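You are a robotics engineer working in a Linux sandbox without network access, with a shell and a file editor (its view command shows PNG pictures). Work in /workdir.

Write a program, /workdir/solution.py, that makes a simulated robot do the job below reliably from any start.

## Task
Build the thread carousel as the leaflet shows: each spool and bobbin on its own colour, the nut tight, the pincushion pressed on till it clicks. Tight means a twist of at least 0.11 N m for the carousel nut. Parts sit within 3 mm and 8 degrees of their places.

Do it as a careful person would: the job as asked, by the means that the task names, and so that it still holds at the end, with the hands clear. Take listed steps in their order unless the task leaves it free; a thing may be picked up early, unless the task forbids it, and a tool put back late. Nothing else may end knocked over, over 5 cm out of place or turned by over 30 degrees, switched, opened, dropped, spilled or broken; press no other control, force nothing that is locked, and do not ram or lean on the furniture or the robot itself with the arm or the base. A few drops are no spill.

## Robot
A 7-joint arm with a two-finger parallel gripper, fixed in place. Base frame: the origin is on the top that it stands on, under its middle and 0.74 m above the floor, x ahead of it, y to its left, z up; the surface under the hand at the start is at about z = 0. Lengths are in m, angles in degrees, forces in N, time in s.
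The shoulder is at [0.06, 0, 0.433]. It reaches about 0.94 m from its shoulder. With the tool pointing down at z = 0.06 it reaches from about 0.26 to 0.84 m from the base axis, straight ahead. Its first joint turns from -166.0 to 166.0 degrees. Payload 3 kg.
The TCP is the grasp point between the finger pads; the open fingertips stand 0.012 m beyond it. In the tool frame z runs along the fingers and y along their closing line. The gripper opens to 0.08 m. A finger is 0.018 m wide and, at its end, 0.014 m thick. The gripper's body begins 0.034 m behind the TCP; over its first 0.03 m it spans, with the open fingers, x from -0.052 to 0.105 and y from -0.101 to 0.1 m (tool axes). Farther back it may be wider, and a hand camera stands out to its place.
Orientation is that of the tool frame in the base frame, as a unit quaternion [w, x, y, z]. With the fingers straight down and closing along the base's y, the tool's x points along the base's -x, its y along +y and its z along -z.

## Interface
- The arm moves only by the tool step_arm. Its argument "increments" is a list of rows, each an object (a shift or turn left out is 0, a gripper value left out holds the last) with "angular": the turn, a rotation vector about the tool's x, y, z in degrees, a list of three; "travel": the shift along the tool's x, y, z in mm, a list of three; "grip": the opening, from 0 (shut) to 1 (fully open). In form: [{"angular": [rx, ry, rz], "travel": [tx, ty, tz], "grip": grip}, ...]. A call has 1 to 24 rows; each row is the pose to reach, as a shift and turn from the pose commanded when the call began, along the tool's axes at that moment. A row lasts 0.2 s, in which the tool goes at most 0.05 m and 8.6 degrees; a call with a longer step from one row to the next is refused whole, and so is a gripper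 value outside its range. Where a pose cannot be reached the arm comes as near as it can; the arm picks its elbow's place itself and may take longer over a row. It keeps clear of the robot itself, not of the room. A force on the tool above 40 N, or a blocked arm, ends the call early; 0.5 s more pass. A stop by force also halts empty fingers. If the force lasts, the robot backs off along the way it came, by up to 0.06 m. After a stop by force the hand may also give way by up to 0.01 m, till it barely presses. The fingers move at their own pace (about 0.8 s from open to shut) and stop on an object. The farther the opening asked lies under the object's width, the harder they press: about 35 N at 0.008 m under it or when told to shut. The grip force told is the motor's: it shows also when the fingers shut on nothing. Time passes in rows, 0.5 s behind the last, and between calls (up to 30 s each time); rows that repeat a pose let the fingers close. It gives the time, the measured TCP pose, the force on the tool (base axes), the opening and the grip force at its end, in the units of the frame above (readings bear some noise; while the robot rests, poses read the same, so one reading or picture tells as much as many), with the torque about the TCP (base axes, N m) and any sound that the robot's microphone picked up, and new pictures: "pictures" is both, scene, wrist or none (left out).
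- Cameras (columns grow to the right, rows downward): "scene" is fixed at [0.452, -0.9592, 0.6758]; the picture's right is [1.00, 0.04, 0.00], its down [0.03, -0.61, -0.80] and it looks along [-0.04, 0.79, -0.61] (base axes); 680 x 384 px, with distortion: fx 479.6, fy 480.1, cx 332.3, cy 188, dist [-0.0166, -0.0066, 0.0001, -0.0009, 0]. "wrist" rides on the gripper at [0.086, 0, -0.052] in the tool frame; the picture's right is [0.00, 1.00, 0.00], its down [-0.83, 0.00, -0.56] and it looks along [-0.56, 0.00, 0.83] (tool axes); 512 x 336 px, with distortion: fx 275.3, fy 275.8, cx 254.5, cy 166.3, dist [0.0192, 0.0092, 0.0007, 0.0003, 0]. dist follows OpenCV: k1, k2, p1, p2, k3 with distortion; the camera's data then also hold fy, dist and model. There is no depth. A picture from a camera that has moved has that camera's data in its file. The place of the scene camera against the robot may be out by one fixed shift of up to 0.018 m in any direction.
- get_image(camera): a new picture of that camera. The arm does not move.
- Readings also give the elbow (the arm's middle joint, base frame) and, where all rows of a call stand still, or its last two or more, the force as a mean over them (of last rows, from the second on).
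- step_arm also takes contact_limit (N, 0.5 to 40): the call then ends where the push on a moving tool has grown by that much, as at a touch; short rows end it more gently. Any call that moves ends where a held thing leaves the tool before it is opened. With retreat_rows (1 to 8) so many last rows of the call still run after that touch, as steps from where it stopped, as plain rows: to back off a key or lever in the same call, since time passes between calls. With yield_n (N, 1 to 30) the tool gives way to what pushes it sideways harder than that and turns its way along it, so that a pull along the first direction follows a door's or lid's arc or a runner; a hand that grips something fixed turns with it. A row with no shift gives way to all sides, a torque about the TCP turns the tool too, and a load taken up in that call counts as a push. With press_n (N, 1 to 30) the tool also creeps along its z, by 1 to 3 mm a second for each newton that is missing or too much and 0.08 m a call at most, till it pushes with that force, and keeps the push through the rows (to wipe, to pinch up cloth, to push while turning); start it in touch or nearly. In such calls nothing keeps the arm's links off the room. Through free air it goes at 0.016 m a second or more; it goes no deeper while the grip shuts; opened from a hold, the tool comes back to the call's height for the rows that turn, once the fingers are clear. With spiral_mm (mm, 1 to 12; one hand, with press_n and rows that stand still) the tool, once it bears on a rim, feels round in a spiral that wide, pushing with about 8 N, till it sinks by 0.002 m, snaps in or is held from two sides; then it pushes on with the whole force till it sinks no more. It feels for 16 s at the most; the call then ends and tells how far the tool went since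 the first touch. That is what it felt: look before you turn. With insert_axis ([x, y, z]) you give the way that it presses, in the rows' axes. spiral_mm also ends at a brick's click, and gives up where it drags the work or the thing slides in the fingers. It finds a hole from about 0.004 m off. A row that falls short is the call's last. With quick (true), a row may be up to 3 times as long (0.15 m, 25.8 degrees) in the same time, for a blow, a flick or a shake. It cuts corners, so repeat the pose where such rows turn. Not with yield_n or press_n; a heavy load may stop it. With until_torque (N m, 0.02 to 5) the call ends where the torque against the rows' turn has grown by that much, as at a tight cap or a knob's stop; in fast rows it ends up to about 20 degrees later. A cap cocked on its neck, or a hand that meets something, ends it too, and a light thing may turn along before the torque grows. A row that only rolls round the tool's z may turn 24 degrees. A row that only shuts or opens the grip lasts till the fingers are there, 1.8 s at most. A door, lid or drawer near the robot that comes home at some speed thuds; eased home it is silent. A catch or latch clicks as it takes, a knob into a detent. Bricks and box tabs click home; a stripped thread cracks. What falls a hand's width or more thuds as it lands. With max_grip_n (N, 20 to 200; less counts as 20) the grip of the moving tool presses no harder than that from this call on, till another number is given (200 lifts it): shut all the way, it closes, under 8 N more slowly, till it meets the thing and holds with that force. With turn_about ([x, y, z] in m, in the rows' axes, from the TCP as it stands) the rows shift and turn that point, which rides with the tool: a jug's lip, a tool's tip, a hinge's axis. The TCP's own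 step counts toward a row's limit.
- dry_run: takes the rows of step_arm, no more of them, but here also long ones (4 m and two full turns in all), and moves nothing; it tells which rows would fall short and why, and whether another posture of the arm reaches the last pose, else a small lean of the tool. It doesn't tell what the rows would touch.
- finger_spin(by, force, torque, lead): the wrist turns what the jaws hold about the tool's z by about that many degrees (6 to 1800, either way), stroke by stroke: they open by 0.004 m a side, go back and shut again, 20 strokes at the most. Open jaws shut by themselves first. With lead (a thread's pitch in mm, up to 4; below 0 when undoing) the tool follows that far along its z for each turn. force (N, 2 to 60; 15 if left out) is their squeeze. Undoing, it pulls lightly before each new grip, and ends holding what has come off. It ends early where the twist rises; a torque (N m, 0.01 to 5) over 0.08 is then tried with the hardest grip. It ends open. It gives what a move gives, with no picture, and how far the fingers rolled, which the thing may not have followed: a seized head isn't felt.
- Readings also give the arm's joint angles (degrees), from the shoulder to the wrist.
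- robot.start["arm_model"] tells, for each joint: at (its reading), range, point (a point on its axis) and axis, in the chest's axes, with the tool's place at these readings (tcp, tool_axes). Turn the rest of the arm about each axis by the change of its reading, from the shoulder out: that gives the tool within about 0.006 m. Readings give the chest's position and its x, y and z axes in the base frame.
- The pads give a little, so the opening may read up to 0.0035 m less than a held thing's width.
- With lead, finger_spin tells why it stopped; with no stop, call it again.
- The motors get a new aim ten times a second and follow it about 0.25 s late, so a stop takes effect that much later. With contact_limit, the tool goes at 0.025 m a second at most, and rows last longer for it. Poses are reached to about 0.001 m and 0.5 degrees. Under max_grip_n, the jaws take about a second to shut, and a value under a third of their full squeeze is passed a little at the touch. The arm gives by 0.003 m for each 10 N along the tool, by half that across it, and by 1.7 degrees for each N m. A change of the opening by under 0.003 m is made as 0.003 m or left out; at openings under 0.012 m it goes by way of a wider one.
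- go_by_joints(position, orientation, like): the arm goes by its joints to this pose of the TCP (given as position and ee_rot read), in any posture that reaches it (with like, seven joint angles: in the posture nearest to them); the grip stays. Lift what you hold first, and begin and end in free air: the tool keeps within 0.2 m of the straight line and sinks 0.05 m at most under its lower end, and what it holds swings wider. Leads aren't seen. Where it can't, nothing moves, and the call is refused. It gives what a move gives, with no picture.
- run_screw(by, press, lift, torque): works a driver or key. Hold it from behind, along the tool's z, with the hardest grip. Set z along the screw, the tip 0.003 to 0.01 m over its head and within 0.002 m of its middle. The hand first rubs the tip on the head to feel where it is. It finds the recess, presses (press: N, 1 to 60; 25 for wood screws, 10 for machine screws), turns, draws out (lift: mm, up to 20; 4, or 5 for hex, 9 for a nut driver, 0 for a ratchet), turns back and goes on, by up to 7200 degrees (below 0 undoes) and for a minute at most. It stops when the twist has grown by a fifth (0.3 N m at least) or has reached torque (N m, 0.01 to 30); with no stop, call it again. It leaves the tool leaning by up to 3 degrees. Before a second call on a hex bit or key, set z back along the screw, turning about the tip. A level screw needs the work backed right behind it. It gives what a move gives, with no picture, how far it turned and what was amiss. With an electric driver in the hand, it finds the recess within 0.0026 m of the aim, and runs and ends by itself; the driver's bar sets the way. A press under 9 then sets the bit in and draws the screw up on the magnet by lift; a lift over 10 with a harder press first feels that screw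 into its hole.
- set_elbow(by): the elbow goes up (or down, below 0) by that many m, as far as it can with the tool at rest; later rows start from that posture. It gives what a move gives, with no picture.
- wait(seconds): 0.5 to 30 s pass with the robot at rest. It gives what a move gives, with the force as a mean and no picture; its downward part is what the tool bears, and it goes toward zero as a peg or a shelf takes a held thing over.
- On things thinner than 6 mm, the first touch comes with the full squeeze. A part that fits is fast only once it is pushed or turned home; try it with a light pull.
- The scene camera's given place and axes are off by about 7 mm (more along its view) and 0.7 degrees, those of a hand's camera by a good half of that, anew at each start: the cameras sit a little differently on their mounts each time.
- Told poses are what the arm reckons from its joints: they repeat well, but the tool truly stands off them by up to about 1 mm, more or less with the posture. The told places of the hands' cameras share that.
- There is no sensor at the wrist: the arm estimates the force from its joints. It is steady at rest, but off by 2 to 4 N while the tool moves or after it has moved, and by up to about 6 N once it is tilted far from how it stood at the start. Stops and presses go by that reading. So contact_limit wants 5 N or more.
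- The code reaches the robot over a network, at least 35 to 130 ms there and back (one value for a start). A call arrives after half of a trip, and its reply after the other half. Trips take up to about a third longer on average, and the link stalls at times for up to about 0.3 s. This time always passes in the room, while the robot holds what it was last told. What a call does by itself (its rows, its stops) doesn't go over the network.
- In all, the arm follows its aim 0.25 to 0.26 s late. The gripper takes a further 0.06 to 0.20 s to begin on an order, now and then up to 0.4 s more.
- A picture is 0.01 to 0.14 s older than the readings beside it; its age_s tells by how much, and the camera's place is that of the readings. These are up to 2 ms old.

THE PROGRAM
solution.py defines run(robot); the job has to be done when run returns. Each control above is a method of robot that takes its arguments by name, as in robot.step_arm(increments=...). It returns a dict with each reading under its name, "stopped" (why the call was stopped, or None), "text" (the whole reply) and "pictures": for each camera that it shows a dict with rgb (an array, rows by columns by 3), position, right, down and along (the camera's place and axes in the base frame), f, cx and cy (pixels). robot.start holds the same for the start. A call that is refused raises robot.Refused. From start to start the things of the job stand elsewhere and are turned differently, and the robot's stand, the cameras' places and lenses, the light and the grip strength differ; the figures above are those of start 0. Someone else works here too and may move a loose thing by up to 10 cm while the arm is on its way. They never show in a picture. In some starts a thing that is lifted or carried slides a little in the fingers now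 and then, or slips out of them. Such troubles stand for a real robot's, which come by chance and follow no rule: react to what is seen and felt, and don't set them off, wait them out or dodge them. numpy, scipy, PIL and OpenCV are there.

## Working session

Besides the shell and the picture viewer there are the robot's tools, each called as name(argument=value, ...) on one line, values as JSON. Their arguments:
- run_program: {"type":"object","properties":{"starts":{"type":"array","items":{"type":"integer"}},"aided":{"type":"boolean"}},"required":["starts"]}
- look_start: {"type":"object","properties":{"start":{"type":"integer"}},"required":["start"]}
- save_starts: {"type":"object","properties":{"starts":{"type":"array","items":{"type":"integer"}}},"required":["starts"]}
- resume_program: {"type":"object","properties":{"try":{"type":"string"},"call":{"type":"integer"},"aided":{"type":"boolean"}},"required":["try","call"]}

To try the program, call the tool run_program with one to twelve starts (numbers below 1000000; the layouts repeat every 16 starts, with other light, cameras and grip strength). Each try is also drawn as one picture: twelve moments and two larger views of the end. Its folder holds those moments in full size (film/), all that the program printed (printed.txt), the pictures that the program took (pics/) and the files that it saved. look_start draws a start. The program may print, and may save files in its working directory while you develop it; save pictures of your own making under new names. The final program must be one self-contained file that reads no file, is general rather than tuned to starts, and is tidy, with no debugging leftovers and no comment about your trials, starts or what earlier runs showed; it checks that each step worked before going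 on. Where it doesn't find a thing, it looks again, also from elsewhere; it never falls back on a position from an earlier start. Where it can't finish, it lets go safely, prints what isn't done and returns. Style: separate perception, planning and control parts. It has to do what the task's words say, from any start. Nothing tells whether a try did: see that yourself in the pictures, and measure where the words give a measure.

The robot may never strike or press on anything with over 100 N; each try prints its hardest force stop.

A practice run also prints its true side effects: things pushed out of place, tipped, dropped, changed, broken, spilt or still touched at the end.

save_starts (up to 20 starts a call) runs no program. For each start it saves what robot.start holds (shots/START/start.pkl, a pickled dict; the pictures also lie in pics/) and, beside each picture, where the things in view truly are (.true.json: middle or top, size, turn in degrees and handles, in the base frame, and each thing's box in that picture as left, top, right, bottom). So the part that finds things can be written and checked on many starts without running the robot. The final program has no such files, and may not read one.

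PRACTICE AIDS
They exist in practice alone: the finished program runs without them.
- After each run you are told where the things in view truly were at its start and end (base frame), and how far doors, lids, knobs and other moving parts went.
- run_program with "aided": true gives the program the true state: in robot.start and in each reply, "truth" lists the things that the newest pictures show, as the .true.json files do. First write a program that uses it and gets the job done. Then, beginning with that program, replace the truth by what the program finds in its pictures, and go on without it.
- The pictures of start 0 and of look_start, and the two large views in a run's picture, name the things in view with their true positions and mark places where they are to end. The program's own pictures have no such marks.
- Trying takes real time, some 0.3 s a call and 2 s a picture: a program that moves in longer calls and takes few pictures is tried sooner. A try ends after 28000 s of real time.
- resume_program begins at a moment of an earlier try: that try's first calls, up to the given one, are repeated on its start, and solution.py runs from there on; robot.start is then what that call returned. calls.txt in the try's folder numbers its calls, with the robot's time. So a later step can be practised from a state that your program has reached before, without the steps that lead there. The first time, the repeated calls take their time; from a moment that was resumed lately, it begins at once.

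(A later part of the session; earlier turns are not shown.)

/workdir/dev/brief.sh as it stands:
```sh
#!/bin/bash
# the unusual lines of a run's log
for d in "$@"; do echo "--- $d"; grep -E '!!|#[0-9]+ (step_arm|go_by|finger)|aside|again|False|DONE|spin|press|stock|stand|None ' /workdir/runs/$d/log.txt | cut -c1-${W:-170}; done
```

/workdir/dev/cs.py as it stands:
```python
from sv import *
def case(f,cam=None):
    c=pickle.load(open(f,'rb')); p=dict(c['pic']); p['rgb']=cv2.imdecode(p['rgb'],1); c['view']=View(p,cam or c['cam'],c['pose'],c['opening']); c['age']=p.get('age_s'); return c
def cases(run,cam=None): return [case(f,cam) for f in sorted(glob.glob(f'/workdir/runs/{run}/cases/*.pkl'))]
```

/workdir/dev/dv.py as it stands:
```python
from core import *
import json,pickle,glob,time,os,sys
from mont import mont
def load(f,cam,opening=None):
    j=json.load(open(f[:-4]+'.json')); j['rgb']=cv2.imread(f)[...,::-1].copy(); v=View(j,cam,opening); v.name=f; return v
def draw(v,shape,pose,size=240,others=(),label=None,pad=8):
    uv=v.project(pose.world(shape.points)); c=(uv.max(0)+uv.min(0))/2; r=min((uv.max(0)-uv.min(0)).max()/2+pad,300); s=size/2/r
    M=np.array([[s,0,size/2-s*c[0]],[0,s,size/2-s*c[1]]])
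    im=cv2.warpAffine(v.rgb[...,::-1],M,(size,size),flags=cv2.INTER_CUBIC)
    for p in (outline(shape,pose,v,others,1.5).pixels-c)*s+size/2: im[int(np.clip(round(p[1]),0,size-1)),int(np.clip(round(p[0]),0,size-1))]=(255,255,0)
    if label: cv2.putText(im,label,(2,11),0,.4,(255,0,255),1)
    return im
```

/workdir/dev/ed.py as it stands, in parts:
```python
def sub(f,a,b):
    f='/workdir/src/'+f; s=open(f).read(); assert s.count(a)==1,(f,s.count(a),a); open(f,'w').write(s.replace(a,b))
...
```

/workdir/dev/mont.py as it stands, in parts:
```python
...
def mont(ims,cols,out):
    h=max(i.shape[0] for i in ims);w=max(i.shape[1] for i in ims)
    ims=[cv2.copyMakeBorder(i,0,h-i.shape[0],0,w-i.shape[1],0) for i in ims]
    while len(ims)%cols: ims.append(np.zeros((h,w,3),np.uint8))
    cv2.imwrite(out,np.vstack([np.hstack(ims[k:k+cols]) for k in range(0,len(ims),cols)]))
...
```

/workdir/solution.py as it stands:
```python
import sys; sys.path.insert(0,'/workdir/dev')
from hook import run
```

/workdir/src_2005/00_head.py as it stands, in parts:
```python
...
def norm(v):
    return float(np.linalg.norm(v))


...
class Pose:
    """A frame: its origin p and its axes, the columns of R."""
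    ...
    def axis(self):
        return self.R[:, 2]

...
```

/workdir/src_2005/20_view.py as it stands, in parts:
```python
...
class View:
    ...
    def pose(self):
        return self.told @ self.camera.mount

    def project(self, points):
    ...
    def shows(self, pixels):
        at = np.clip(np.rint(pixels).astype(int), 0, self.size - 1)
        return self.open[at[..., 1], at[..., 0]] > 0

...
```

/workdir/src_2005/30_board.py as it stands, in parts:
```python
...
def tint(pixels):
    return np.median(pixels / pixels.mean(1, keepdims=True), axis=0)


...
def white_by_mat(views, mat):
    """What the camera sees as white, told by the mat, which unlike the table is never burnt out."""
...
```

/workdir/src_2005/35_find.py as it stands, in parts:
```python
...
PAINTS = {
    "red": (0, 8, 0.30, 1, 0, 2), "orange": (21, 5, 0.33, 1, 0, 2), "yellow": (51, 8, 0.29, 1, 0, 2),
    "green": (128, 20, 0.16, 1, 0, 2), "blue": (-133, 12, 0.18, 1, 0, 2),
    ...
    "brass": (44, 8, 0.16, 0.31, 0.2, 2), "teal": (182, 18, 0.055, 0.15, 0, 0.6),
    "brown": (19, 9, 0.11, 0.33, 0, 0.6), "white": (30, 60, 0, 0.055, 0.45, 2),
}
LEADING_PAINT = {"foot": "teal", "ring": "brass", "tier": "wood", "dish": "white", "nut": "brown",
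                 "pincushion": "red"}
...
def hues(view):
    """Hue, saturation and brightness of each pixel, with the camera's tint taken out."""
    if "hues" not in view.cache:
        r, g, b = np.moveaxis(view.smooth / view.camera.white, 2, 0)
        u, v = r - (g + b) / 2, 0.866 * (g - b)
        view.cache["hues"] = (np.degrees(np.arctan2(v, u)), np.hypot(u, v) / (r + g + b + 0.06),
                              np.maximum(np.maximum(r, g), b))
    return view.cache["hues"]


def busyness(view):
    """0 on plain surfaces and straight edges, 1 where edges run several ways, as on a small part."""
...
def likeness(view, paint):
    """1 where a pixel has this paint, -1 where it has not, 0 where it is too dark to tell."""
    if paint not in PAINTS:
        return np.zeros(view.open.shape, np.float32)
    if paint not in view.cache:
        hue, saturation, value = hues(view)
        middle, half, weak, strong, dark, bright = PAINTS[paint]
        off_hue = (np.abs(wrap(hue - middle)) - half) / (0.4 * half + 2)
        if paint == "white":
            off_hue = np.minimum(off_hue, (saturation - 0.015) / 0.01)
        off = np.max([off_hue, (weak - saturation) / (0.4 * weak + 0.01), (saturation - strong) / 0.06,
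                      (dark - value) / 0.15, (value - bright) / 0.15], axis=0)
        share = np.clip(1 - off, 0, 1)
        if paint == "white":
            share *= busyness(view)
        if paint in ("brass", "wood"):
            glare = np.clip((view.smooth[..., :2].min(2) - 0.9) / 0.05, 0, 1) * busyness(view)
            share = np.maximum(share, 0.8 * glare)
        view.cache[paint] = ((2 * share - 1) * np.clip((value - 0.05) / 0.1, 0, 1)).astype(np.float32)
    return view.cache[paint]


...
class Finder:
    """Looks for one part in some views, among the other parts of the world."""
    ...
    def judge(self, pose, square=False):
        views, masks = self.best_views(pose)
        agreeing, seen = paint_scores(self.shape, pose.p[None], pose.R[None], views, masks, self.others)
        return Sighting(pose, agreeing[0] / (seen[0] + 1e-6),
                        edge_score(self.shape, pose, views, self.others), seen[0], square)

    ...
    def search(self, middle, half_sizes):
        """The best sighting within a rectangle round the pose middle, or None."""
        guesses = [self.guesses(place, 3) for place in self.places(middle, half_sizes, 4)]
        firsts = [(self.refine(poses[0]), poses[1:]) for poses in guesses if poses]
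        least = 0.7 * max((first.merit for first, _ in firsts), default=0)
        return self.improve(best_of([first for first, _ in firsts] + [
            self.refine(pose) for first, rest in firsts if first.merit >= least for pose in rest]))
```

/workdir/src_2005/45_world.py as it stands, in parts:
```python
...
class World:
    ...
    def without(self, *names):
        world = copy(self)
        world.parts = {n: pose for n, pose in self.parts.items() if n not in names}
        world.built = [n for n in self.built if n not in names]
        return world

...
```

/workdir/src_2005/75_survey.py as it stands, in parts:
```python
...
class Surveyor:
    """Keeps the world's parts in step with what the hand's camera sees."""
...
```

```bash
cd /workdir; cp dev/core.py solution.py; cat runs/063_start15/log.txt; W=150 dev/brief.sh $(ls runs | grep ^063) | grep -vE ' spin | press|finger_spin|stock|stand|heard: (snap|thud)|confirm None|== aside|held thing left|found again' | uniq; ls runs/063_start15/cases; cat dev/mont.py
```

```text
 157  find again yellow bobbin #28
 186 !! Stopped: the yellow bobbin is not in sight.
 188 !! Not done: foot, first ring, large tier, red spool, orange spool, yellow spool, green spool, blue spool, purple spool, second ring, small tier, red bobbin, yellow bobbin, green bobbin, blue bobbin, dish, nut, pincushion
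--- 063_start10002
 366 !! first ring: go_by_joints was refused: it found no way there; nothing moved
 410  find again yellow bobbin #126
 599 !! blue spool: the blue spool slipped out of the fingers
1326 DONE #675 t 1518.7
--- 063_start10008
 164  find again second ring #29
 190  find again second ring #46
 515  find again red bobbin #132
 593  find again purple spool #197
1345 DONE #617 t 1383.2
--- 063_start1030
1130 DONE #546 t 1225.7
--- 063_start14
 354 !! orange spool: the orange spool has moved
1159 DONE #602 t 1348.9
--- 063_start15
 157  find again yellow bobbin #28
 186 !! Stopped: the yellow bobbin is not in sight.
 188 !! Not done: foot, first ring, large tier, red spool, orange spool, yellow spool, green spool, blue spool, purple spool, second ring, small tier,
--- 063_start3002
1245 DONE #606 t 1388.7
--- 063_start3007
 329  find again second ring #111
 496 !! green spool: the green spool has moved
1229 DONE #585 t 1310.1
--- 063_start3050
1206 DONE #585 t 1341.0
--- 063_start5
1102 DONE #543 t 1214.5
--- 063_start9010
 383 !! first ring: go_by_joints was refused: it found no way there; nothing moved
 416  find again yellow bobbin #128
1284 DONE #642 t 1475.7
0002.pkl
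0004.pkl
0006.pkl
0008.pkl
0010.pkl
0012.pkl
0014.pkl
0016.pkl
0018.pkl
0020.pkl
0022.pkl
0024.pkl
0026.pkl
0028.pkl
0031.pkl
0033.pkl
0035.pkl
0037.pkl
0039.pkl
0041.pkl
0044.pkl
0046.pkl
0048.pkl
0051.pkl
0054.pkl
import cv2,numpy as np,sys
def mont(ims,cols,out):
    h=max(i.shape[0] for i in ims);w=max(i.shape[1] for i in ims)
    ims=[cv2.copyMakeBorder(i,0,h-i.shape[0],0,w-i.shape[1],0) for i in ims]
    while len(ims)%cols: ims.append(np.zeros((h,w,3),np.uint8))
    cv2.imwrite(out,np.vstack([np.hstack(ims[k:k+cols]) for k in range(0,len(ims),cols)]))
if __name__=='__main__':
    out,cols,sc=sys.argv[1],int(sys.argv[2]),float(sys.argv[3])
    ims=[]
    for f in sys.argv[4:]:
        im=cv2.resize(cv2.imread(f),None,fx=sc,fy=sc,interpolation=cv2.INTER_CUBIC if sc>1 else cv2.INTER_AREA)
        cv2.putText(im,f.split('/')[-1][:-4],(3,14),0,.5,(255,0,255),1); ims.append(im)
    mont(ims,cols,out)
```

```bash
cd /workdir/dev && cat sv.py | head -40; cat > y1.py <<'E'
from cs import *
from mont import mont
C=cases('063_start15'); w=C[-1]['world']; cam=C[-1]['cam']
for c in C: c['view'].camera=cam
print(cam.white,{n:(1e3*p.p).round() for n,p in w.parts.items()})
P=[np.array(p) for p in ([0.516,0.324,0.014],[0.804,0.283,0.014],[0.686,0.196,0.014],[0.743,0.297,0.014])]
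p=max(P,key=lambda p:min(norm(p-q.p) for q in w.parts.values())); print(p)
ims=[]
for c in C:
    v=c['view']; u=v.project(p[None])[0]
    if not v.shows(u[None])[0]: continue
    a=cv2.getRectSubPix(v.rgb,(50,50),tuple(map(float,u))); l=cv2.getRectSubPix(((likeness(v,'yellow')+1)*127).astype(np.uint8),(50,50),tuple(map(float,u)))
    ims.append(cv2.resize(np.hstack([a[...,::-1],np.dstack([l]*3)]),None,fx=3,fy=3,interpolation=cv2.INTER_NEAREST))
    h,s,val=(cv2.getRectSubPix(x.astype(np.float32),(5,5),(float(u[0])+4,float(u[1]))) for x in hues(v))
    print(c['n'],np.median(h).round(),np.median(s).round(2),np.median(val).round(2),cv2.getRectSubPix(v.rgb,(1,1),(float(u[0])+4,float(u[1]))))
mont(ims,4,'/tmp/y.png')
mont([C[k]['view'].rgb[...,::-1] for k in (0,1,8,9)],2,'/tmp/z.png')
E
python3 y1.py
```

```text
from dv import *
STARTS=[0,17,18,19,20,21,22,23,24,25,26,11,28,29,30,31]
def survey(s):
    V,W,T=pickle.load(open(f'/workdir/data/s{s}.pkl','rb')); W.built=[]
    for v in V: v.smooth=cv2.GaussianBlur(v.rgb.astype(np.float32)/255,(0,0),0.6)
    if W.mat.local([0,0,0])[1]>0:
        W.mat=W.mat@Pose(np.zeros(3),turn(UP,180)); W.leaflet=locate_leaflet(V,W.mat)
    return V,W,T
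def sheet(ims,cols,out):
    h,w=ims[0].shape[:2]; ims=list(ims)+[np.zeros_like(ims[0])]*(-len(ims)%cols)
    cv2.imwrite('/workdir/v/'+out,np.vstack([np.hstack(ims[i:i+cols]) for i in range(0,len(ims),cols)]))
def named(T):
    o={}; it={'cotton spool':iter('green red purple yellow blue orange'.split()),'machine bobbin':iter('blue red green yellow'.split()),'bearing ring':iter(['first','second'])}
    for t in T:
        n=t['name']
        if n in it: n=next(it[n])+' '+n.split()[1]
        n={'carousel foot':'foot','button dish':'dish','carousel nut':'nut','round pincushion':'pincushion'}.get(n,n)
        if n in SHAPES: o[n]=t
    return o
[1.0960566 1.0056891 0.898815 ] {'large tier': array([630., 318.,  39.]), 'foot': array([452., 156.,  85.]), 'small tier': array([355., 358.,  26.]), 'pincushion': array([754., 374.,  28.]), 'dish': array([475., 373.,  14.]), 'red spool': array([202., 104.,  25.]), 'orange spool': array([133., 354.,  29.]), 'yellow spool': array([250., 248.,  29.]), 'green spool': array([267.,  86.,  15.]), 'blue spool': array([217., 410.,  29.]), 'purple spool': array([252., 182.,  29.]), 'nut': array([503., 436.,  17.]), 'red bobbin': array([804., 283.,  14.]), 'green bobbin': array([686., 196.,  14.]), 'blue bobbin': array([516., 325.,  14.]), 'first ring': array([309., 200.,  12.]), 'second ring': array([553., 199.,  12.])}
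[0.743 0.297 0.014]
4 63.0 0.34 0.94 [[[255 253  56]]]
6 65.0 0.32 0.98 [[[255 255  51]]]
8 48.0 0.44 0.73 [[[168 117  12]]]
10 54.0 0.41 0.83 [[[229 191  13]]]
12 65.0 0.37 0.98 [[[255 254  34]]]
14 66.0 0.31 0.99 [[[255 255  60]]]
16 64.0 0.48 0.99 [[[255 255   0]]]
18 61.0 0.45 0.93 [[[254 242   1]]]
20 65.0 0.35 0.99 [[[254 250  42]]]
22 57.0 0.41 0.88 [[[243 212  20]]]
24 60.0 0.28 0.7 [[[191 162  31]]]
31 64.0 0.45 0.99 [[[255 255   4]]]
33 65.0 0.32 0.98 [[[255 253  55]]]
35 56.0 0.42 0.89 [[[245 216  18]]]
37 57.0 0.29 0.76 [[[218 183  38]]]
44 64.0 0.33 0.93 [[[255 252  55]]]
46 52.0 0.45 0.63 [[[167 128   1]]]
54 60.0 0.39 0.9 [[[249 234  37]]]
```

View /tmp/y.png

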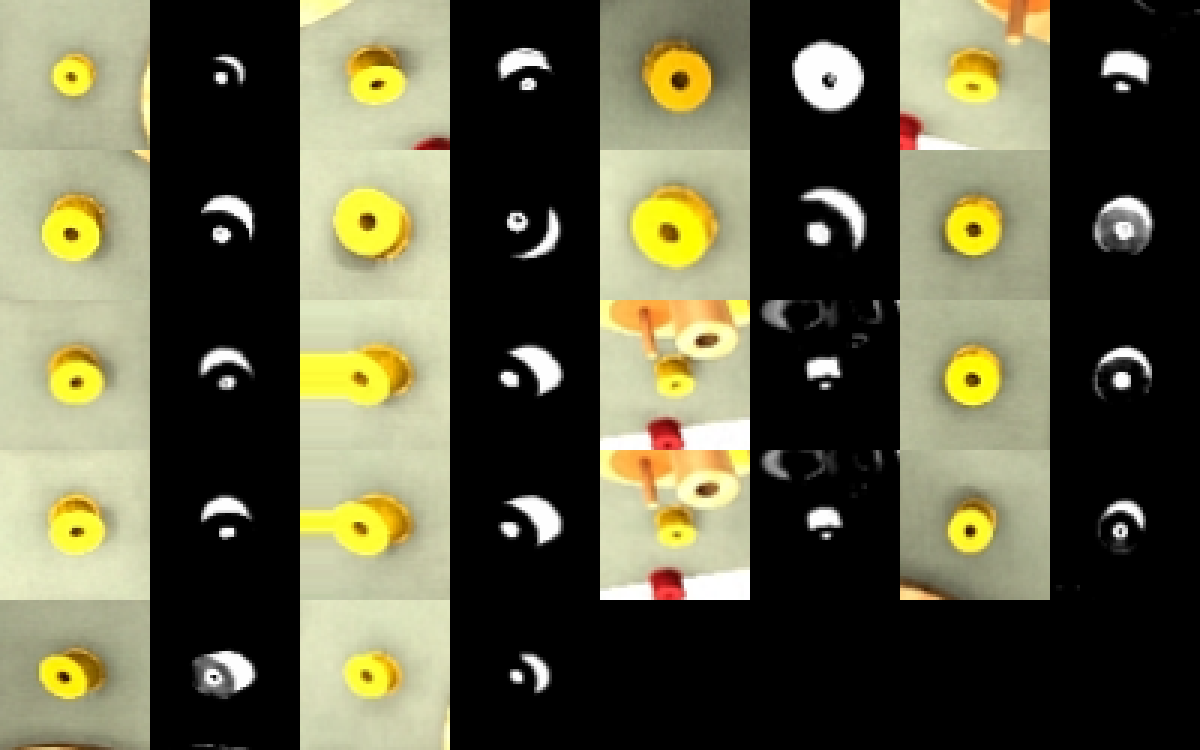

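View /tmp/z.png

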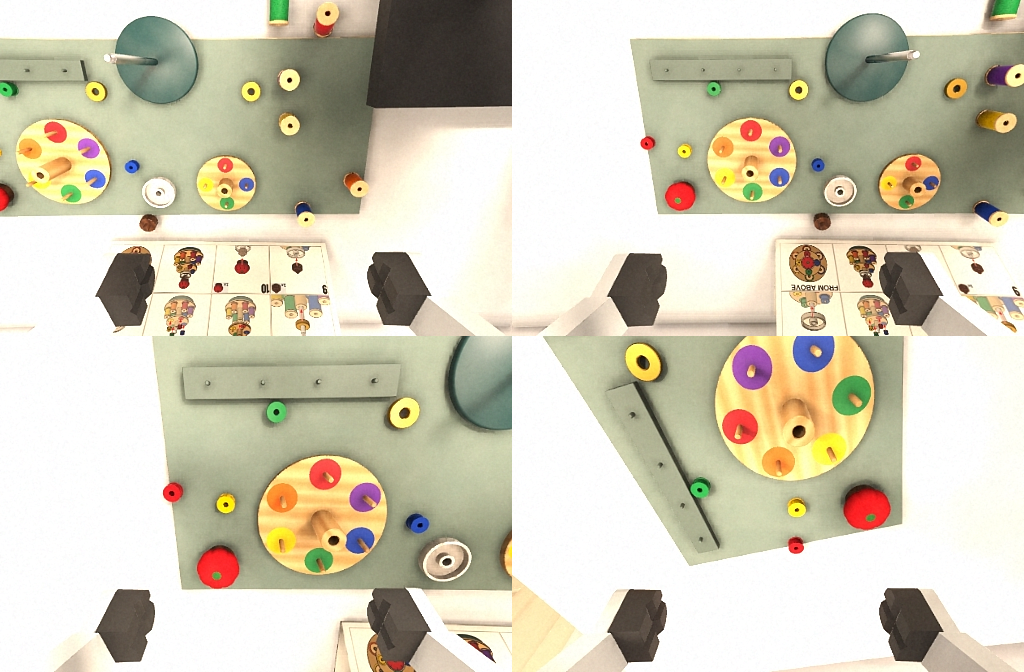

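```bash
cd /workdir && cat src/90_job.py; sed -n 1,200p src/45_world.py
```

```text
# =============================================================================
# The job
# =============================================================================

class Job:
    """Takes the leaflet's steps in their order and checks each before the next."""

    ROUNDS = 12  # attempts at one step
    BUMPS = 3    # unforeseen contacts before the job is given up

    def __init__(self, robot):
        self.cell = Workcell(robot)
        self.world = self.cell.world
        self.planner = Planner(self.cell.kinematics)
        self.surveyor = Surveyor(self.cell)
        self.handler = Handler(self.cell, self.surveyor, self.planner)
        self.carousel_moved = False
        self.bumps = 0

    def run(self):
        self.surveyor.take_stock()
        self.persist(self.stand, "foot")
        self.make_room()
        for name in ORDER[1:]:
            self.persist(self.build, name)
        self.cell.park()

    def persist(self, step, name):
        """Repeats a step till it reports success."""
        for _ in range(self.ROUNDS):
            try:
                self.recover()
                if step(name):
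                    return
            except Trouble as trouble:
                print(f"{name}: {trouble}")
                self.carousel_moved |= isinstance(trouble, Moved)
                self.bumps += isinstance(trouble, Bump)
                if self.bumps >= self.BUMPS:
                    raise
        raise Trouble(f"no attempt at the {name} succeeded")

    def recover(self):
        """Empties the hand, and finds the carousel if it has been moved."""
        self.cell.check_grip()
        if self.cell.held:
            self.handler.set_down()
        if self.carousel_moved:
            self.handler.false_alarm = not self.surveyor.find_carousel()
            self.carousel_moved = False
            if "large tier" not in self.world.built:
                self.make_room()

    def stand(self, name):
        """Sees to it that the foot stands level and wholly on the mat."""
        views = self.surveyor.inspect(name)
        pose = self.world.parts[name]
        if pose.axis[2] > 0.9999 and (self.world.ground(pose.p + circle((0, 0), 0.055, 0)) == MAT[5]).all():
            self.world.built.append(name)
            return True
        in_the_way = self.planner.choose_site(self.world)
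        if in_the_way:
            self.move_aside(in_the_way[0])
        else:
            self.move_aside(name, views)
        return False

    def make_room(self):
        """Moves away the parts that the tiers would shut in."""
        for name in ORDER[3:]:
            if self.bumps < self.BUMPS and not self.planner.can_take(self.world.ahead(name), name):
                with suppress(Trouble):
                    self.persist(self.move_aside, name)

    def move_aside(self, name, views=None, patience=2):
        """Puts the part on a free spot and returns True, or else only makes it easier to take."""
        views = views or self.surveyor.inspect(name)
        pick = self.planner.removal(self.world, name)
        blocker = not pick and patience and self.planner.blocker(self.world, name)
        if blocker:
            self.move_aside(blocker, patience=patience - 1)
            return False
        pick = pick or self.planner.removal(self.world, name, (FINE, replace(ROUGH, berth=FINE.berth)))
        if not pick:
            raise Trouble(f"there is no way to take the {name}")
        self.handler.pick(pick, views)
        self.handler.set_down()
        return True

    def build(self, name):
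        """Puts the part on its seat, unless it has fallen there. Returns False if it was only moved."""
        if not (self.world.lift_off(name) and name not in FASTENED and self.surveyor.on_seat(name)):
            views = self.surveyor.inspect(name)
            pick = self.planner.transfer(self.world, name)
            if pick is None:
                self.move_aside(name, views)
                return False
            self.handler.pick(pick, views)
            self.handler.install()
            if name not in FASTENED and not self.surveyor.on_seat(name):
                raise Trouble(f"the {name} is not on its seat")
        self.world.built.append(name)
        return True

    def give_up(self, trouble):
        """Empties the hand where nothing can fall, clears the work, and says what is left."""
        print(f"Stopped: {trouble}.")
        with suppress(Trouble):
            if self.cell.held:
                self.handler.set_down()
            self.cell.park()
        print("Not done:", ", ".join(name for name in ORDER if name not in self.world.built))


def run(robot):
    job = Job(robot)
    try:
        job.run()
    except Exception as fault:  # Whatever has gone wrong, the hand is left empty and clear.
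        job.give_up(fault)

# =============================================================================
# Planning: room for the hand
# =============================================================================

class World:
    """What is believed to stand where: the mat, the leaflet and the pose of each part."""

    def __init__(self):
        self.mat = None
        self.leaflet = None
        self.parts = {}
        self.built = []

    def ground(self, points):
        """The height of what a thing would lie on: the table, the mat, the rack or the carousel."""
        x, y, _ = np.moveaxis(self.mat.local(points), -1, 0)
        heights = [box[5] * ((box[0] <= x) & (x <= box[1]) & (box[2] <= y) & (y <= box[3]))
                   for box in (RACK, MAT)]
        for name in set(DECKS) & set(self.built):
            middle, shape = self.parts[name].p, SHAPES[name]
            over = np.linalg.norm((points - middle)[..., :2], axis=-1) < shape.radius
            heights.append(over * (middle[2] - shape.height / 2 + DECKS[name]))
        return np.max(heights, axis=0)

    def seat(self, name):
        """Where the part belongs on the carousel, and how far the post or peg rises above that."""
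        carrier, half = CARRIERS[name], SHAPES[name].height / 2
        shape, pose = SHAPES[carrier], self.parts[carrier]
        if carrier != "foot":
            return pose @ Pose(shape.pegs[name.split()[0]] + half * UP), shape.peg_length
        rise = SHAPES["nut"].height - KNOB_TOP if name == "pincushion" else shape.height - STACK[name]
        middle = pose.world((STACK[name] + half - shape.height / 2) * UP)
        return Pose(middle, swing(UP, pose.axis) @ turn(UP, self.front())), rise

    def front(self):
        """The heading that both tiers turn their red pegs to, as in the leaflet's view from above."""
        if "large tier" in self.built:
            return heading(self.parts["large tier"].R[:, 0])
        return heading(-self.mat.R[:, 1])

    def put(self, name, pose):
        """Records a part's pose; whatever is built onto it goes along."""
        if name in self.built:
            change = pose @ self.parts[name].inverse()
            for rider in self.riders(name):
                self.parts[rider] = change @ self.parts[rider]
        self.parts[name] = pose

    def put_with_carousel(self, name, pose):
        """Records the pose of a part on the post, shifting the whole carousel so that it stays centred."""
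        foot = self.parts["foot"]
        self.put("foot", foot.moved((pose.p - foot.p) * [1, 1, 0]))
        self.put(name, pose)

    def topmost(self):
        """The highest tier on the carousel, or else the foot."""
        return [name for name in self.built if name == "foot" or SHAPES[name].pegs][-1]

    def riders(self, name):
        return [n for n in self.built if n != name and name in (CARRIERS[n], "foot")]

    def loose(self):
        return [name for name in self.parts if name not in self.built]

    def is_on_carousel(self, name):
        return bool(self.without(name).ground(self.parts[name].p) > RACK[5])

    def lift_off(self, name):
        """How far a part that stands round its post or peg has to rise to come free of it."""
        if CARRIERS[name] not in self.built or name == "foot":
            return 0.0
        seat, rise = self.seat(name)
        x, y, z = seat.local(self.parts[name].p)
        return max(rise - z, 0.0) if np.hypot(x, y) < 0.006 else 0.0

    def without(self, *names):
        world = copy(self)
        world.parts = {n: pose for n, pose in self.parts.items() if n not in names}
        world.built = [n for n in self.built if n not in names]
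        return world

    def ahead(self, name):
        """The world as it will be when this part's turn has come."""
        world = self.without()
        for earlier in ORDER[1:ORDER.index(name)]:
            if earlier not in world.built:
                world.parts[earlier] = world.seat(earlier)[0]
                world.built.append(earlier)
        return world

    def others(self, *names):
        return [(SHAPES[n], pose) for n, pose in self.parts.items() if n not in names]

    def screens(self, *names):
        """Everything that may hide the named parts."""
        return self.others(*names) + [(MAT, self.mat), (RACK, self.mat), (LEAFLET, self.leaflet)]

    def floor(self):
        """The table and the mat, which the fingers may come very close to."""
        solids = Solids()
        solids.add_box(Pose(np.zeros(3)), np.array([-3, 3, -3, 3, -1, 0]), 0)
        solids.add_box(self.mat, MAT, 0)
        return solids

    def things(self, *without):
        """All that stands on the floor, but for the named parts."""
        solids = Solids()
        for box in [RACK, *RACK_PINS]:
            solids.add_box(self.mat, box, 0)
        solids.add_box(self.mat, WALL, 20 * MM)
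        solids.add_box(self.leaflet, LEAFLET, 6 * MM)
        for box in ROBOT_BODY:
            solids.add_box(Pose(np.zeros(3)), box, 2 * MM, robot=True)
        for shape, pose in self.others(*without):
            solids.add_part(shape, pose, 0.5 * MM)
        return solids

    def obstacles(self, *without):
        solids = self.things(*without)
        solids.rows += self.floor().rows
        return solids


class Solids:
    """Boxes and drums, each with the berth that it is to be given."""

    OVERLAP = -0.004

    def __init__(self):
        self.rows = []
        self.table = None

    def add_box(self, pose, box, berth, robot=False):
        low, high = box[::2], box[1::2]
        self.rows.append((pose.world((low + high) / 2), pose.R, (high - low) / 2, False, berth, robot))

    def add_part(self, shape, pose, berth):
        for x, y, radius, low, high in shape.outer:
            half = np.array([radius, 1.0, (high - low) / 2])
            self.rows.append((pose.world([x, y, (low + high) / 2]), pose.R, half, True, berth, False))

    def distance(self, points, index):
        """From points (n, k, 3) to the solids index (n): the gaps (n, k) beyond the berth."""
        if self.table is None:
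            self.table = [np.array(column) for column in zip(*self.rows)]
        centre, R, half, is_drum, berth, _ = (column[index] for column in self.table)
        q = np.abs((points - centre[:, None]) @ R)
        q[is_drum, :, 0] = np.hypot(q[is_drum, :, 0], q[is_drum, :, 1])
        q -= half[:, None]
        outside = np.maximum(q, 0)
        return (np.sqrt(np.einsum("nki,nki->nk", outside, outside))
                + np.minimum(q.max(2), 0) - berth[:, None])

    def point_gaps(self, points):
        index = np.arange(len(self.rows))
        return self.distance(np.tile(points, (len(index), 1, 1)), index).min(0)

    def link_gap(self, balls):
        """The least gap for each posture, given as balls (postures, k, 4)."""
        index = np.array([i for i, row in enumerate(self.rows) if not row[5]])
        flat = balls.reshape(-1, 4)
        gaps = self.distance(np.tile(flat[:, :3], (len(index), 1, 1)), index) - flat[:, 3]
        return gaps.min(0).reshape(balls.shape[:2]).min(1)

    def gap(self, cells, poses, enough=0.012):
        """The least gap between a moving body and the solids for each pose, from OVERLAP to enough."""
        p, R = as_arrays(poses)
        index = np.arange(len(self.rows))
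        near = self.distance(np.tile(p, (len(index), 1, 1)), index) < cells.reach + enough
        solid, pose = np.nonzero(near)
        centres = p[:, None] + cells.centres @ R.transpose(0, 2, 1)
        rough = self.distance(centres[pose], solid) - cells.radii - cells.berths
        pair, cell = np.nonzero(rough < enough)
        least = np.full(len(poses), enough)
        np.minimum.at(least, pose[pair], rough[pair, cell] + 2 * cells.radii[cell])
        worth = rough[pair, cell] < least[pose[pair]]
        worth &= least[pose[pair]] > self.OVERLAP
        solid, pose, cell = solid[pair[worth]], pose[pair[worth]], cell[worth]
        if len(cell):
            points = p[pose][:, None] + cells.points[cell] @ R[pose].transpose(0, 2, 1)
            np.minimum.at(least, pose, self.distance(points, solid).min(1) - cells.berths[cell])
        return np.maximum(least, self.OVERLAP)


class Cells:
    """A moving body as small bunches of points, each bunch with a berth of its own."""

    LATTICE = np.array([[x, y, z] for x in range(4) for y in range(4) for z in range(4)
                        if {x, y, z} & {0, 3}]) / 3

    def __init__(self, bunches):
        self.points = np.array([points for points, _ in bunches])
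        self.berths = np.array([berth for _, berth in bunches])
        self.centres = self.points.mean(1)
        self.radii = np.linalg.norm(self.points - self.centres[:, None], axis=2).max(1)
        self.reach = (np.linalg.norm(self.centres, axis=1) + self.radii + self.berths).max()

    @classmethod
    def of_box(cls, box, size, berth, pose=Pose(np.zeros(3))):
```

```bash
cd /workdir && head -12 runs/063_start10008/log.txt; grep -n -B8 -A6 "find again" runs/063_start10008/log.txt | sed -n 20,80p | cut -c1-170; grep -n -B12 -A5 "find again" runs/063_start9010/log.txt | cut -c1-170;  grep -n -B6 -A4 "find again" runs/063_start3007/log.txt | cut -c1-170
```

```text
 164  find again second ring #29
 184  found again second ring [516.4 132.8  12. ]
 184 stock #42 mount [0.3 5.4 2.9]
 184 == stand #42
 190  find again second ring #46
 194  found again second ring [516.6 132.6  12. ]
 194  inspect foot [526.4 253.   85. ] tilt 0 err -
 220 == aside yellow bobbin #50
 227  inspect yellow bobbin [702.8 110.2  11.6] tilt 28 err -
 237  pick psi -0  c3.8(y-104 p28 r0 o28)
 241  confirm [-0.1 -0.1  0.4] - #59
 266  in hand [ 5.  -0.1 11.1] told [-0.6 -0.2 -0.1] d [0. 0. 0.] psi -0.9 y 0.0 p0.86 e0.54 s2.5 o19.6 err - #69
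33- 511 == large tier #127
34: 515  find again red bobbin #132
35- 518  found again red bobbin [652.7 204.8  13.9]
36- 518  inspect large tier [696.8 315.5  39.3] tilt 0 err -
37- 525  pick psi 0  c0.0(y-158 p0 r0 o38)
38- 528  confirm [ 0.1 -0.2  0.5] - #140
39- 536  thread c1.0(y-159 p-0 r0 o32) #148
40- 542  in hand [ 0.1 -0.1 24.5] told [-0.4  0.1 -0. ] d [-0.  0.  0.] psi -0.2 y 0.0 p0.67 e0.91 s1.9 o25.6 err - #153
--
54- 576  carrier True p0.70 e0.91 s0.9 yaw -91.1 err -
55- 580  in hand [ 2.6 -0.1  5.4] told [-0.4 -0.1 -0.5] d [0. 0. 0.] psi -44.9 y 0.0 p0.88 e0.65 s1.6 o27.4 err - #183
56- 581  carrier True p0.67 e0.92 s0.7 yaw -91.1 err -
57- 584  lower (0, 0) end 0.0 got 0.0 rise 26.0  #184
58- 584  let go at [525.9 197.4  61.4] F [0.2, -0.2, -2.1] #184
59- 589  carrier True p0.76 e0.90 s4.1 yaw -90.7 err -
60- 589  seated True p0.62 e0.83 s3.0 off [ 0.1 -0.   0.5] err - #192
61- 589 == orange spool #192
62: 593  find again purple spool #197
63- 596  found again purple spool [328.6 235.9  29. ]
64- 596  inspect orange spool [230.4 313.1  29.1] tilt 0 err -
65- 597  pick psi -0  c0.1(y-5 p0 r0 o42)
66- 599  confirm [ 0.4 -0.3  0.2] - #205
67- 602  thread c0.0(y-6 p-1 r0 o36) #209
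68- 608  in hand [0.4 0.  5.3] told [ 0.4 -0.1 -0.1] d [0. 0. 0.] psi -0.8 y -0.1 p0.94 e0.82 s1.6 o27.8 err - #215
27- 392  pick psi -28  c3.7(y-160 p-28 r0 o43)
28- 395  confirm [-0.1  0.1 -0. ] - #100
29- 399  thread c1.0(y156 p-28 r-0 o37) #104
30- 403  in hand [ 7.2 -0.2 10.8] told [-0.2 -0.2 -0.5] d [0. 0. 0.] psi -28.0 y -0.0 p0.67 e0.72 s1.3 o28.8 err - #110
31- 403  carrier True p0.52 e0.76 s0.2 yaw -0.7 err -
32- 405  in hand [ 7.2 -0.2 10.8] told [ 0.2 -0.2 -0.2] d [0. 0. 0.] psi -28.0 y -0.0 p0.64 e0.71 s1.3 o28.8 err - #112
33- 405  carrier True p0.61 e0.75 s0.3 yaw -0.5 err -
34- 407  lower (0, 0) end 94.0 got 94.1 rise 138.0  #114
35- 407  let go at [ 468.9 -181.8  122.1] F [-0.8, 1.4, 0.0] #114
36- 412  carrier True p0.66 e0.76 s1.8 yaw -5.0 err -
37- 413  seated True p0.60 e0.83 s4.3 off [ 0.4 -0.2 -0.5] err - #123
38- 413 == large tier #123
39: 416  find again yellow bobbin #128
40- 419  found again yellow bobbin [ 518.  -282.1   13.9]
41- 419  inspect large tier [ 634.9 -256.    39. ] tilt 0 err -
42- 424  pick psi -0  c0.0(y59 p0 r0 o38)
43- 426  confirm [-0.2 -0.3  0.1] - #136
44- 435  thread c1.0(y59 p0 r-0 o32) #144
26- 318  lower (0, 0) end 98.0 got 98.0 rise 138.0  #98
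27- 318  let go at [441.7 233.4 125.4] F [-0.6, 0.4, 1.9] #98
28- 318    #99 step_arm stopped:  heard: thud F [-0.6, 0.6, 2.2] 
29- 323  carrier True p0.57 e0.71 s1.8 yaw 56.7 err -
30- 323  seated True p0.80 e0.71 s4.4 off [ 0.3  0.3 -0.1] err - #106
31- 323 == large tier #106
32: 329  find again second ring #111
33- 333  found again second ring [553.  199.2  12. ]
34- 333  inspect large tier [630.2 318.1  39.1] tilt 0 err -
35- 350  pick psi 0  c0.0(y-5 p0 r0 o38)
36- 354  confirm [-0.1  0.1 -0. ] - #119
```

```bash
cd /workdir/dev && cat > y2.py <<'E'
from cs import *
from mont import mont
run,paint,p,last=sys.argv[1],sys.argv[2],np.array(eval(sys.argv[3]))/1e3,int(sys.argv[4])
C=[case(f) for f in sorted(glob.glob(f'/workdir/runs/{run}/cases/*.pkl'))[:last]]; cam=C[-1]['cam']
for c in C: c['view'].camera=cam
ims=[]
for c in C:
    v=c['view']; u=v.project(p[None])[0]
    if not v.shows(u[None])[0]: continue
    a=cv2.getRectSubPix(v.rgb,(50,50),tuple(map(float,u))); l=cv2.getRectSubPix(((likeness(v,paint)+1)*127).astype(np.uint8),(50,50),tuple(map(float,u)))
    ims.append(cv2.resize(np.hstack([a[...,::-1],np.dstack([l]*3)]),None,fx=3,fy=3,interpolation=cv2.INTER_NEAREST))
    d=float(sys.argv[5])*1e-3*v.f[0]/norm(v.pose.p-p)
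    h,s,val=(cv2.getRectSubPix(x.astype(np.float32),(3,3),(float(u[0])+d,float(u[1]))) for x in hues(v))
    print(c['n'],np.median(h).round(),np.median(s).round(2),np.median(val).round(2),cv2.getRectSubPix(v.rgb,(1,1),(float(u[0])+d,float(u[1]))))
mont(ims,4,'/tmp/y.png')
E
python3 y2.py 063_start10008 brass "[516,132,14]" 24 9
```

```text
3 55.0 0.17 0.86 [[[238 212 112]]]
5 68.0 0.06 0.83 [[[224 214 161]]]
7 65.0 0.12 0.95 [[[255 245 151]]]
23 84.0 0.04 0.86 [[[223 220 175]]]
25 41.0 0.29 0.53 [[[148 105  36]]]
36 85.0 0.04 0.9 [[[235 230 186]]]
38 41.0 0.29 0.52 [[[144 101  35]]]
44 96.0 0.03 0.94 [[[245 242 202]]]
48 42.0 0.29 0.75 [[[206 149  51]]]
50 42.0 0.3 0.61 [[[169 120  38]]]
```

View /tmp/y.png

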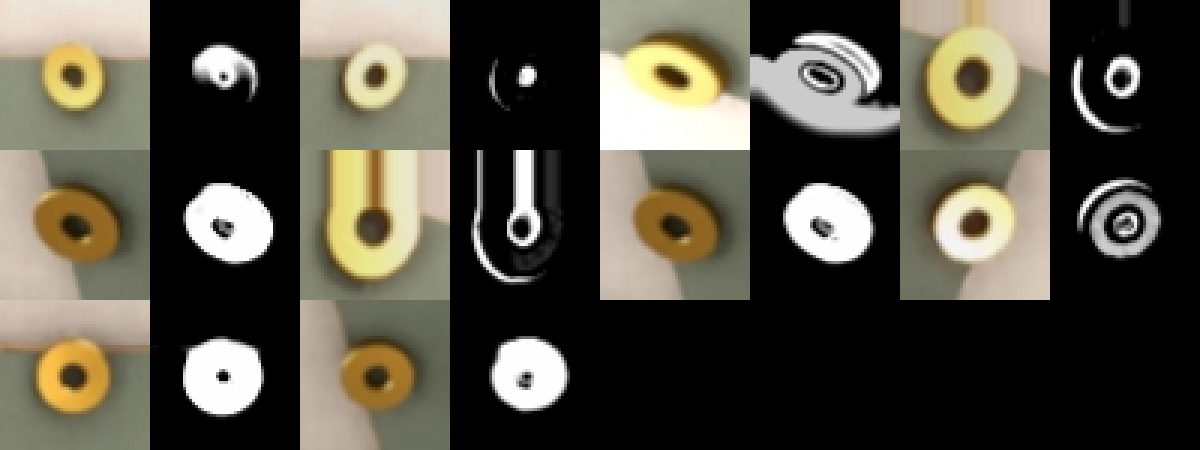

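```bash
cd /workdir/dev && cat > marg2.py <<'E'
from cs import *
import glob,os,re
from multiprocessing import Pool
def stock(run):
    log=open(run+'/log.txt').read()
    m=re.search(r'stock #(\d+)',log)
    F=sorted(glob.glob(run+'/cases/*.pkl'))
    if len(F)<16: return
    n=int(m.group(1)) if m else 10**6
    after=[f for f in F if int(os.path.basename(f)[:4])>n][:1] or F[-1:]
    last=case(after[0]); cam=last['cam']; C=[case(f,cam) for f in F[:14]]
    if 'find_board' not in C[0]['stack'] or 'look_round' in C[0]['stack']: return
    w=last['world']; V=[c['view'] for c in C]; cam.white=white_by_mat(V[:2],w.mat)
    if run.endswith('063_start15'): w.parts['yellow bobbin']=Pose(np.array([0.7433,0.2972,0.014]))
    return V,w
def one(run):
    try: r=stock(run)
    except Exception as e: return []
    if not r: return []
    V,w=r; out=[]
    for name,pose in w.parts.items():
        s=Finder(w,name,V).judge(pose); out.append((name,os.path.basename(run),s.paint,s.edges,s.seen))
    return out
RUNS=sorted(r for r in glob.glob('/workdir/runs/*') if os.path.exists(r+'/log.txt') and int(os.path.basename(r)[:3])>=31)
if __name__=='__main__':
    R=sum(Pool(2).map(one,RUNS),[])
    print(len(R)//18,'runs')
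    for name in ORDER:
        rows=sorted([r for r in R if r[0]==name],key=lambda r:r[2])
        print('%-14s med %.2f'%(name,np.median([r[2] for r in rows])),' '.join('%s:%.2f/%.2f'%(r[1].split('start')[1],r[2],r[3]) for r in rows[:6]))
E
time python3 marg2.py
```

```text
92 runs
foot           med 0.70 7051:0.44/0.60 5010:0.48/0.71 5019:0.53/0.67 4002:0.54/0.80 8000:0.57/0.62 7003:0.59/0.73
first ring     med 0.76 15:0.38/0.87 8009:0.42/0.86 2003:0.43/0.78 8012:0.45/0.81 7005:0.46/0.83 6005:0.49/0.86
large tier     med 0.79 15:0.45/0.91 2001:0.65/0.91 2004:0.66/0.89 3007:0.70/0.89 7014:0.70/0.90 8008:0.74/0.85
red spool      med 0.64 7002:0.33/0.74 4014:0.39/0.76 2001:0.40/0.63 5010:0.42/0.78 6003:0.44/0.75 6000:0.45/0.72
orange spool   med 0.78 2007:0.65/0.80 6001:0.67/0.79 9010:0.69/0.82 7003:0.70/0.78 7012:0.73/0.79 8012:0.73/0.70
yellow spool   med 0.72 6011:0.33/0.65 6011:0.36/0.67 2007:0.38/0.62 5:0.38/0.75 5010:0.47/0.73 7021:0.53/0.74
green spool    med 0.63 2007:0.12/0.74 7021:0.24/0.75 6000:0.33/0.74 7005:0.40/0.75 5:0.41/0.77 6001:0.42/0.73
blue spool     med 0.60 7021:0.36/0.73 2013:0.48/0.77 7005:0.49/0.74 6013:0.50/0.71 7014:0.51/0.69 3007:0.52/0.71
purple spool   med 0.53 6011:0.24/0.70 6011:0.25/0.72 8004:0.25/0.73 2001:0.30/0.67 2004:0.32/0.73 5010:0.36/0.70
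second ring    med 0.57 10008:-0.10/0.82 7039:0.17/0.79 2011:0.18/0.75 3046:0.19/0.87 2010:0.19/0.78 6002:0.22/0.85
small tier     med 0.75 15:0.54/0.82 9010:0.63/0.79 7002:0.66/0.72 2015:0.68/0.79 2002:0.68/0.85 2001:0.68/0.75
red bobbin     med 0.86 7035:0.44/0.66 5019:0.45/0.73 7019:0.46/0.76 7003:0.46/0.73 5003:0.49/0.76 4011:0.52/0.74
yellow bobbin  med 0.80 15:-0.04/0.85 2004:0.14/0.80 9010:0.14/0.82 8009:0.17/0.74 6009:0.28/0.76 7012:0.46/0.80
green bobbin   med 0.95 8012:0.48/0.69 2001:0.49/0.74 6001:0.49/0.76 7009:0.54/0.75 8008:0.64/0.73 7004:0.64/0.73
blue bobbin    med 0.92 4014:0.43/0.64 7006:0.52/0.72 14:0.53/0.64 2014:0.61/0.71 4013:0.64/0.65 7021:0.65/0.76
dish           med 0.77 15:0.11/0.74 2004:0.15/0.62 2002:0.35/0.84 2001:0.48/0.83 2015:0.53/0.46 10002:0.54/0.90
nut            med 0.85 3002:0.46/0.78 3050:0.53/0.71 2010:0.65/0.78 6013:0.67/0.77 7021:0.68/0.79 2013:0.68/0.80
pincushion     med 0.78 5019:0.71/0.76 1030:0.72/0.79 7015:0.72/0.79 8006:0.73/0.84 5010:0.73/0.79 3050:0.74/0.79
real	1m41.257s
user	3m3.291s
sys	0m3.983s
```

```bash
cd /workdir/dev && cat > /tmp/e2.py <<'E'
from ed import *
sub('35_find.py','''"yellow": (51, 8, 0.29, 1, 0, 2),''','''"yellow": (55, 12, 0.29, 1, 0, 2),''')
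sub('35_find.py','''"white": (30, 60, 0, 0.055, 0.45, 2),
''','''"white": (30, 60, 0, 0.055, 0.45, 2),
    "sheen": (68, 20, 0.045, 0.27, 0.8, 2),
''')
sub('35_find.py','''    """Hue, saturation and brightness of each pixel, with the camera's tint taken out."""
    if "hues" not in view.cache:
        r, g, b = np.moveaxis(view.smooth / view.camera.white, 2, 0)
''','''    """Hue, saturation and brightness of each pixel, less the camera's tint. Burnt-out white stays white."""
    if "hues" not in view.cache:
        white = view.camera.white
        r, g, b = np.moveaxis(np.minimum(view.smooth / white, 1 / white.max()), 2, 0)
''')
sub('35_find.py','''            glare = np.clip((view.smooth[..., :2].min(2) - 0.9) / 0.05, 0, 1) * busyness(view)
            share = np.maximum(share, 0.8 * glare)
''','''            burnt_out = np.clip((view.smooth[..., :2].min(2) - 0.9) / 0.05, 0, 1)
            glare = np.maximum(burnt_out, (likeness(view, "sheen") + 1) / 2)
            share = np.maximum(share, 0.8 * glare * busyness(view))
''')
E
PYTHONPATH=. python3 /tmp/e2.py && cd .. && ./build.sh && awk 'length>110' src/*.py; cd dev; python3 marg2.py; ls -d ../runs/*start2007 ../runs/*start7021
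```

```text
92 runs
foot           med 0.70 7051:0.44/0.60 5010:0.48/0.71 5019:0.53/0.67 4002:0.54/0.80 8000:0.57/0.62 7003:0.59/0.73
first ring     med 0.80 6005:0.54/0.86 15:0.56/0.87 2002:0.60/0.85 8005:0.60/0.80 5010:0.61/0.78 2003:0.62/0.78
large tier     med 0.80 15:0.66/0.91 2001:0.72/0.91 7014:0.72/0.90 2004:0.73/0.89 8008:0.74/0.85 3007:0.75/0.89
red spool      med 0.65 4014:0.46/0.76 6003:0.47/0.75 14:0.49/0.78 3050:0.49/0.75 5010:0.52/0.78 10002:0.53/0.80
orange spool   med 0.79 2007:0.65/0.80 6001:0.71/0.79 9010:0.73/0.82 8012:0.73/0.70 6010:0.73/0.79 5019:0.73/0.78
yellow spool   med 0.75 6011:0.37/0.65 6011:0.40/0.67 2007:0.42/0.62 5010:0.58/0.73 7021:0.61/0.74 2001:0.63/0.69
green spool    med 0.65 7021:0.35/0.75 2007:0.42/0.74 6000:0.43/0.74 8000:0.44/0.71 7005:0.44/0.75 2013:0.45/0.78
blue spool     med 0.60 7021:0.44/0.73 2013:0.49/0.77 7005:0.50/0.74 7014:0.51/0.69 3050:0.52/0.72 3007:0.52/0.71
purple spool   med 0.54 8004:0.37/0.73 6011:0.37/0.70 2004:0.39/0.73 5019:0.39/0.75 6011:0.39/0.72 4004:0.40/0.73
second ring    med 0.68 7010:0.23/0.83 6002:0.24/0.85 7039:0.37/0.79 2009:0.39/0.85 4014:0.42/0.83 7012:0.45/0.79
small tier     med 0.76 7002:0.66/0.72 2015:0.68/0.79 8012:0.68/0.75 7013:0.69/0.76 8006:0.69/0.74 6007:0.70/0.83
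red bobbin     med 0.86 7035:0.44/0.66 5019:0.45/0.73 7019:0.46/0.76 7003:0.46/0.73 5003:0.49/0.76 4011:0.52/0.74
yellow bobbin  med 0.82 8009:0.24/0.74 2004:0.31/0.80 6009:0.35/0.76 7012:0.46/0.80 8008:0.49/0.73 2009:0.51/0.75
green bobbin   med 0.95 8012:0.48/0.69 2001:0.49/0.74 6001:0.49/0.76 7009:0.54/0.75 8008:0.64/0.73 7004:0.64/0.73
blue bobbin    med 0.92 4014:0.43/0.64 7006:0.52/0.72 14:0.53/0.64 2014:0.61/0.71 4013:0.64/0.65 7021:0.65/0.76
dish           med 0.81 6012:0.63/0.84 7002:0.64/0.75 4014:0.66/0.81 6010:0.68/0.88 6011:0.68/0.87 6011:0.68/0.85
nut            med 0.85 3002:0.46/0.78 3050:0.53/0.71 2010:0.65/0.78 6013:0.67/0.77 7021:0.68/0.79 2013:0.68/0.80
pincushion     med 0.78 5019:0.71/0.76 1030:0.72/0.79 7015:0.72/0.79 8006:0.73/0.84 5010:0.73/0.79 3050:0.74/0.79
../runs/029_start2007
../runs/031_start2007
../runs/054_start7021
```

```bash
cd /workdir/dev && cat > srch.py <<'E'
from marg2 import *
def two(run):
    try: r=stock(run)
    except Exception as e: return []
    if not r: return []
    V,w0=r; w=w0.without(*ORDER); out=[]
    for n in ('large tier','foot'): w.parts[n]=w0.parts[n]
    for name in Surveyor.SEARCH_ORDER:
        s=Finder(w,name,V).search(w.mat,Surveyor.BOARD)
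        if s is None or not s.sure: out.append((os.path.basename(run),name,'missed',s and round(s.paint,2))); continue
        w.put(name,s.pose)
        d=min(norm(s.pose.p-p.p) for n,p in w0.parts.items() if n==name or 'ring' in n and 'ring' in name)
        if d>0.003: out.append((os.path.basename(run),name,round(d*1e3,1),round(s.paint,2),round(s.edges,2)))
    print(os.path.basename(run),out,flush=True); return out
if __name__=='__main__':
    Pool(2).map(two,RUNS,1); print('end')
E
python3 srch.py > /tmp/srch.txt 2>&1 &
cd /workdir/dev; python3 - <<'E'
from marg2 import *
for run,n in (('053_start7010','second ring'),('060_start8009','yellow bobbin')):
    V,w=stock('/workdir/runs/'+run); print(run,(1e3*w.parts[n].p).round(),w.parts[n].axis.round(2))
E
```

```text
053_start7010 [193. -36.  12.] [0. 0. 1.]
060_start8009 [613. -32.  10.] [ 0.07 -1.    0.  ]
```

```bash
cd /workdir/dev; python3 y2.py 053_start7010 brass "[193,-36,14]" 14 9; cp /tmp/y.png /tmp/y1.png; python3 y2.py 060_start8009 yellow "[613,-32,10]" 14 2; python3 -c "
import cv2,numpy as np
cv2.imwrite('/tmp/y.png',np.vstack([cv2.imread('/tmp/y1.png'),cv2.imread('/tmp/y.png')]))"
```

```text
3 41.0 0.28 0.49 [[[138  99  38]]]
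28 -156.0 0.02 0.93 [[[238 231 227]]]
30 41.0 0.23 0.55 [[[152 113  50]]]
3 51.0 0.35 0.9 [[[252 210  54]]]
5 60.0 0.24 0.92 [[[246 235  91]]]
7 41.0 0.42 0.31 [[[79 53  5]]]
14 44.0 0.35 0.45 [[[123  91  23]]]
22 42.0 0.39 0.45 [[[126  89  19]]]
24 60.0 0.22 0.94 [[[254 244 100]]]
26 47.0 0.43 0.7 [[[194 147  19]]]
```

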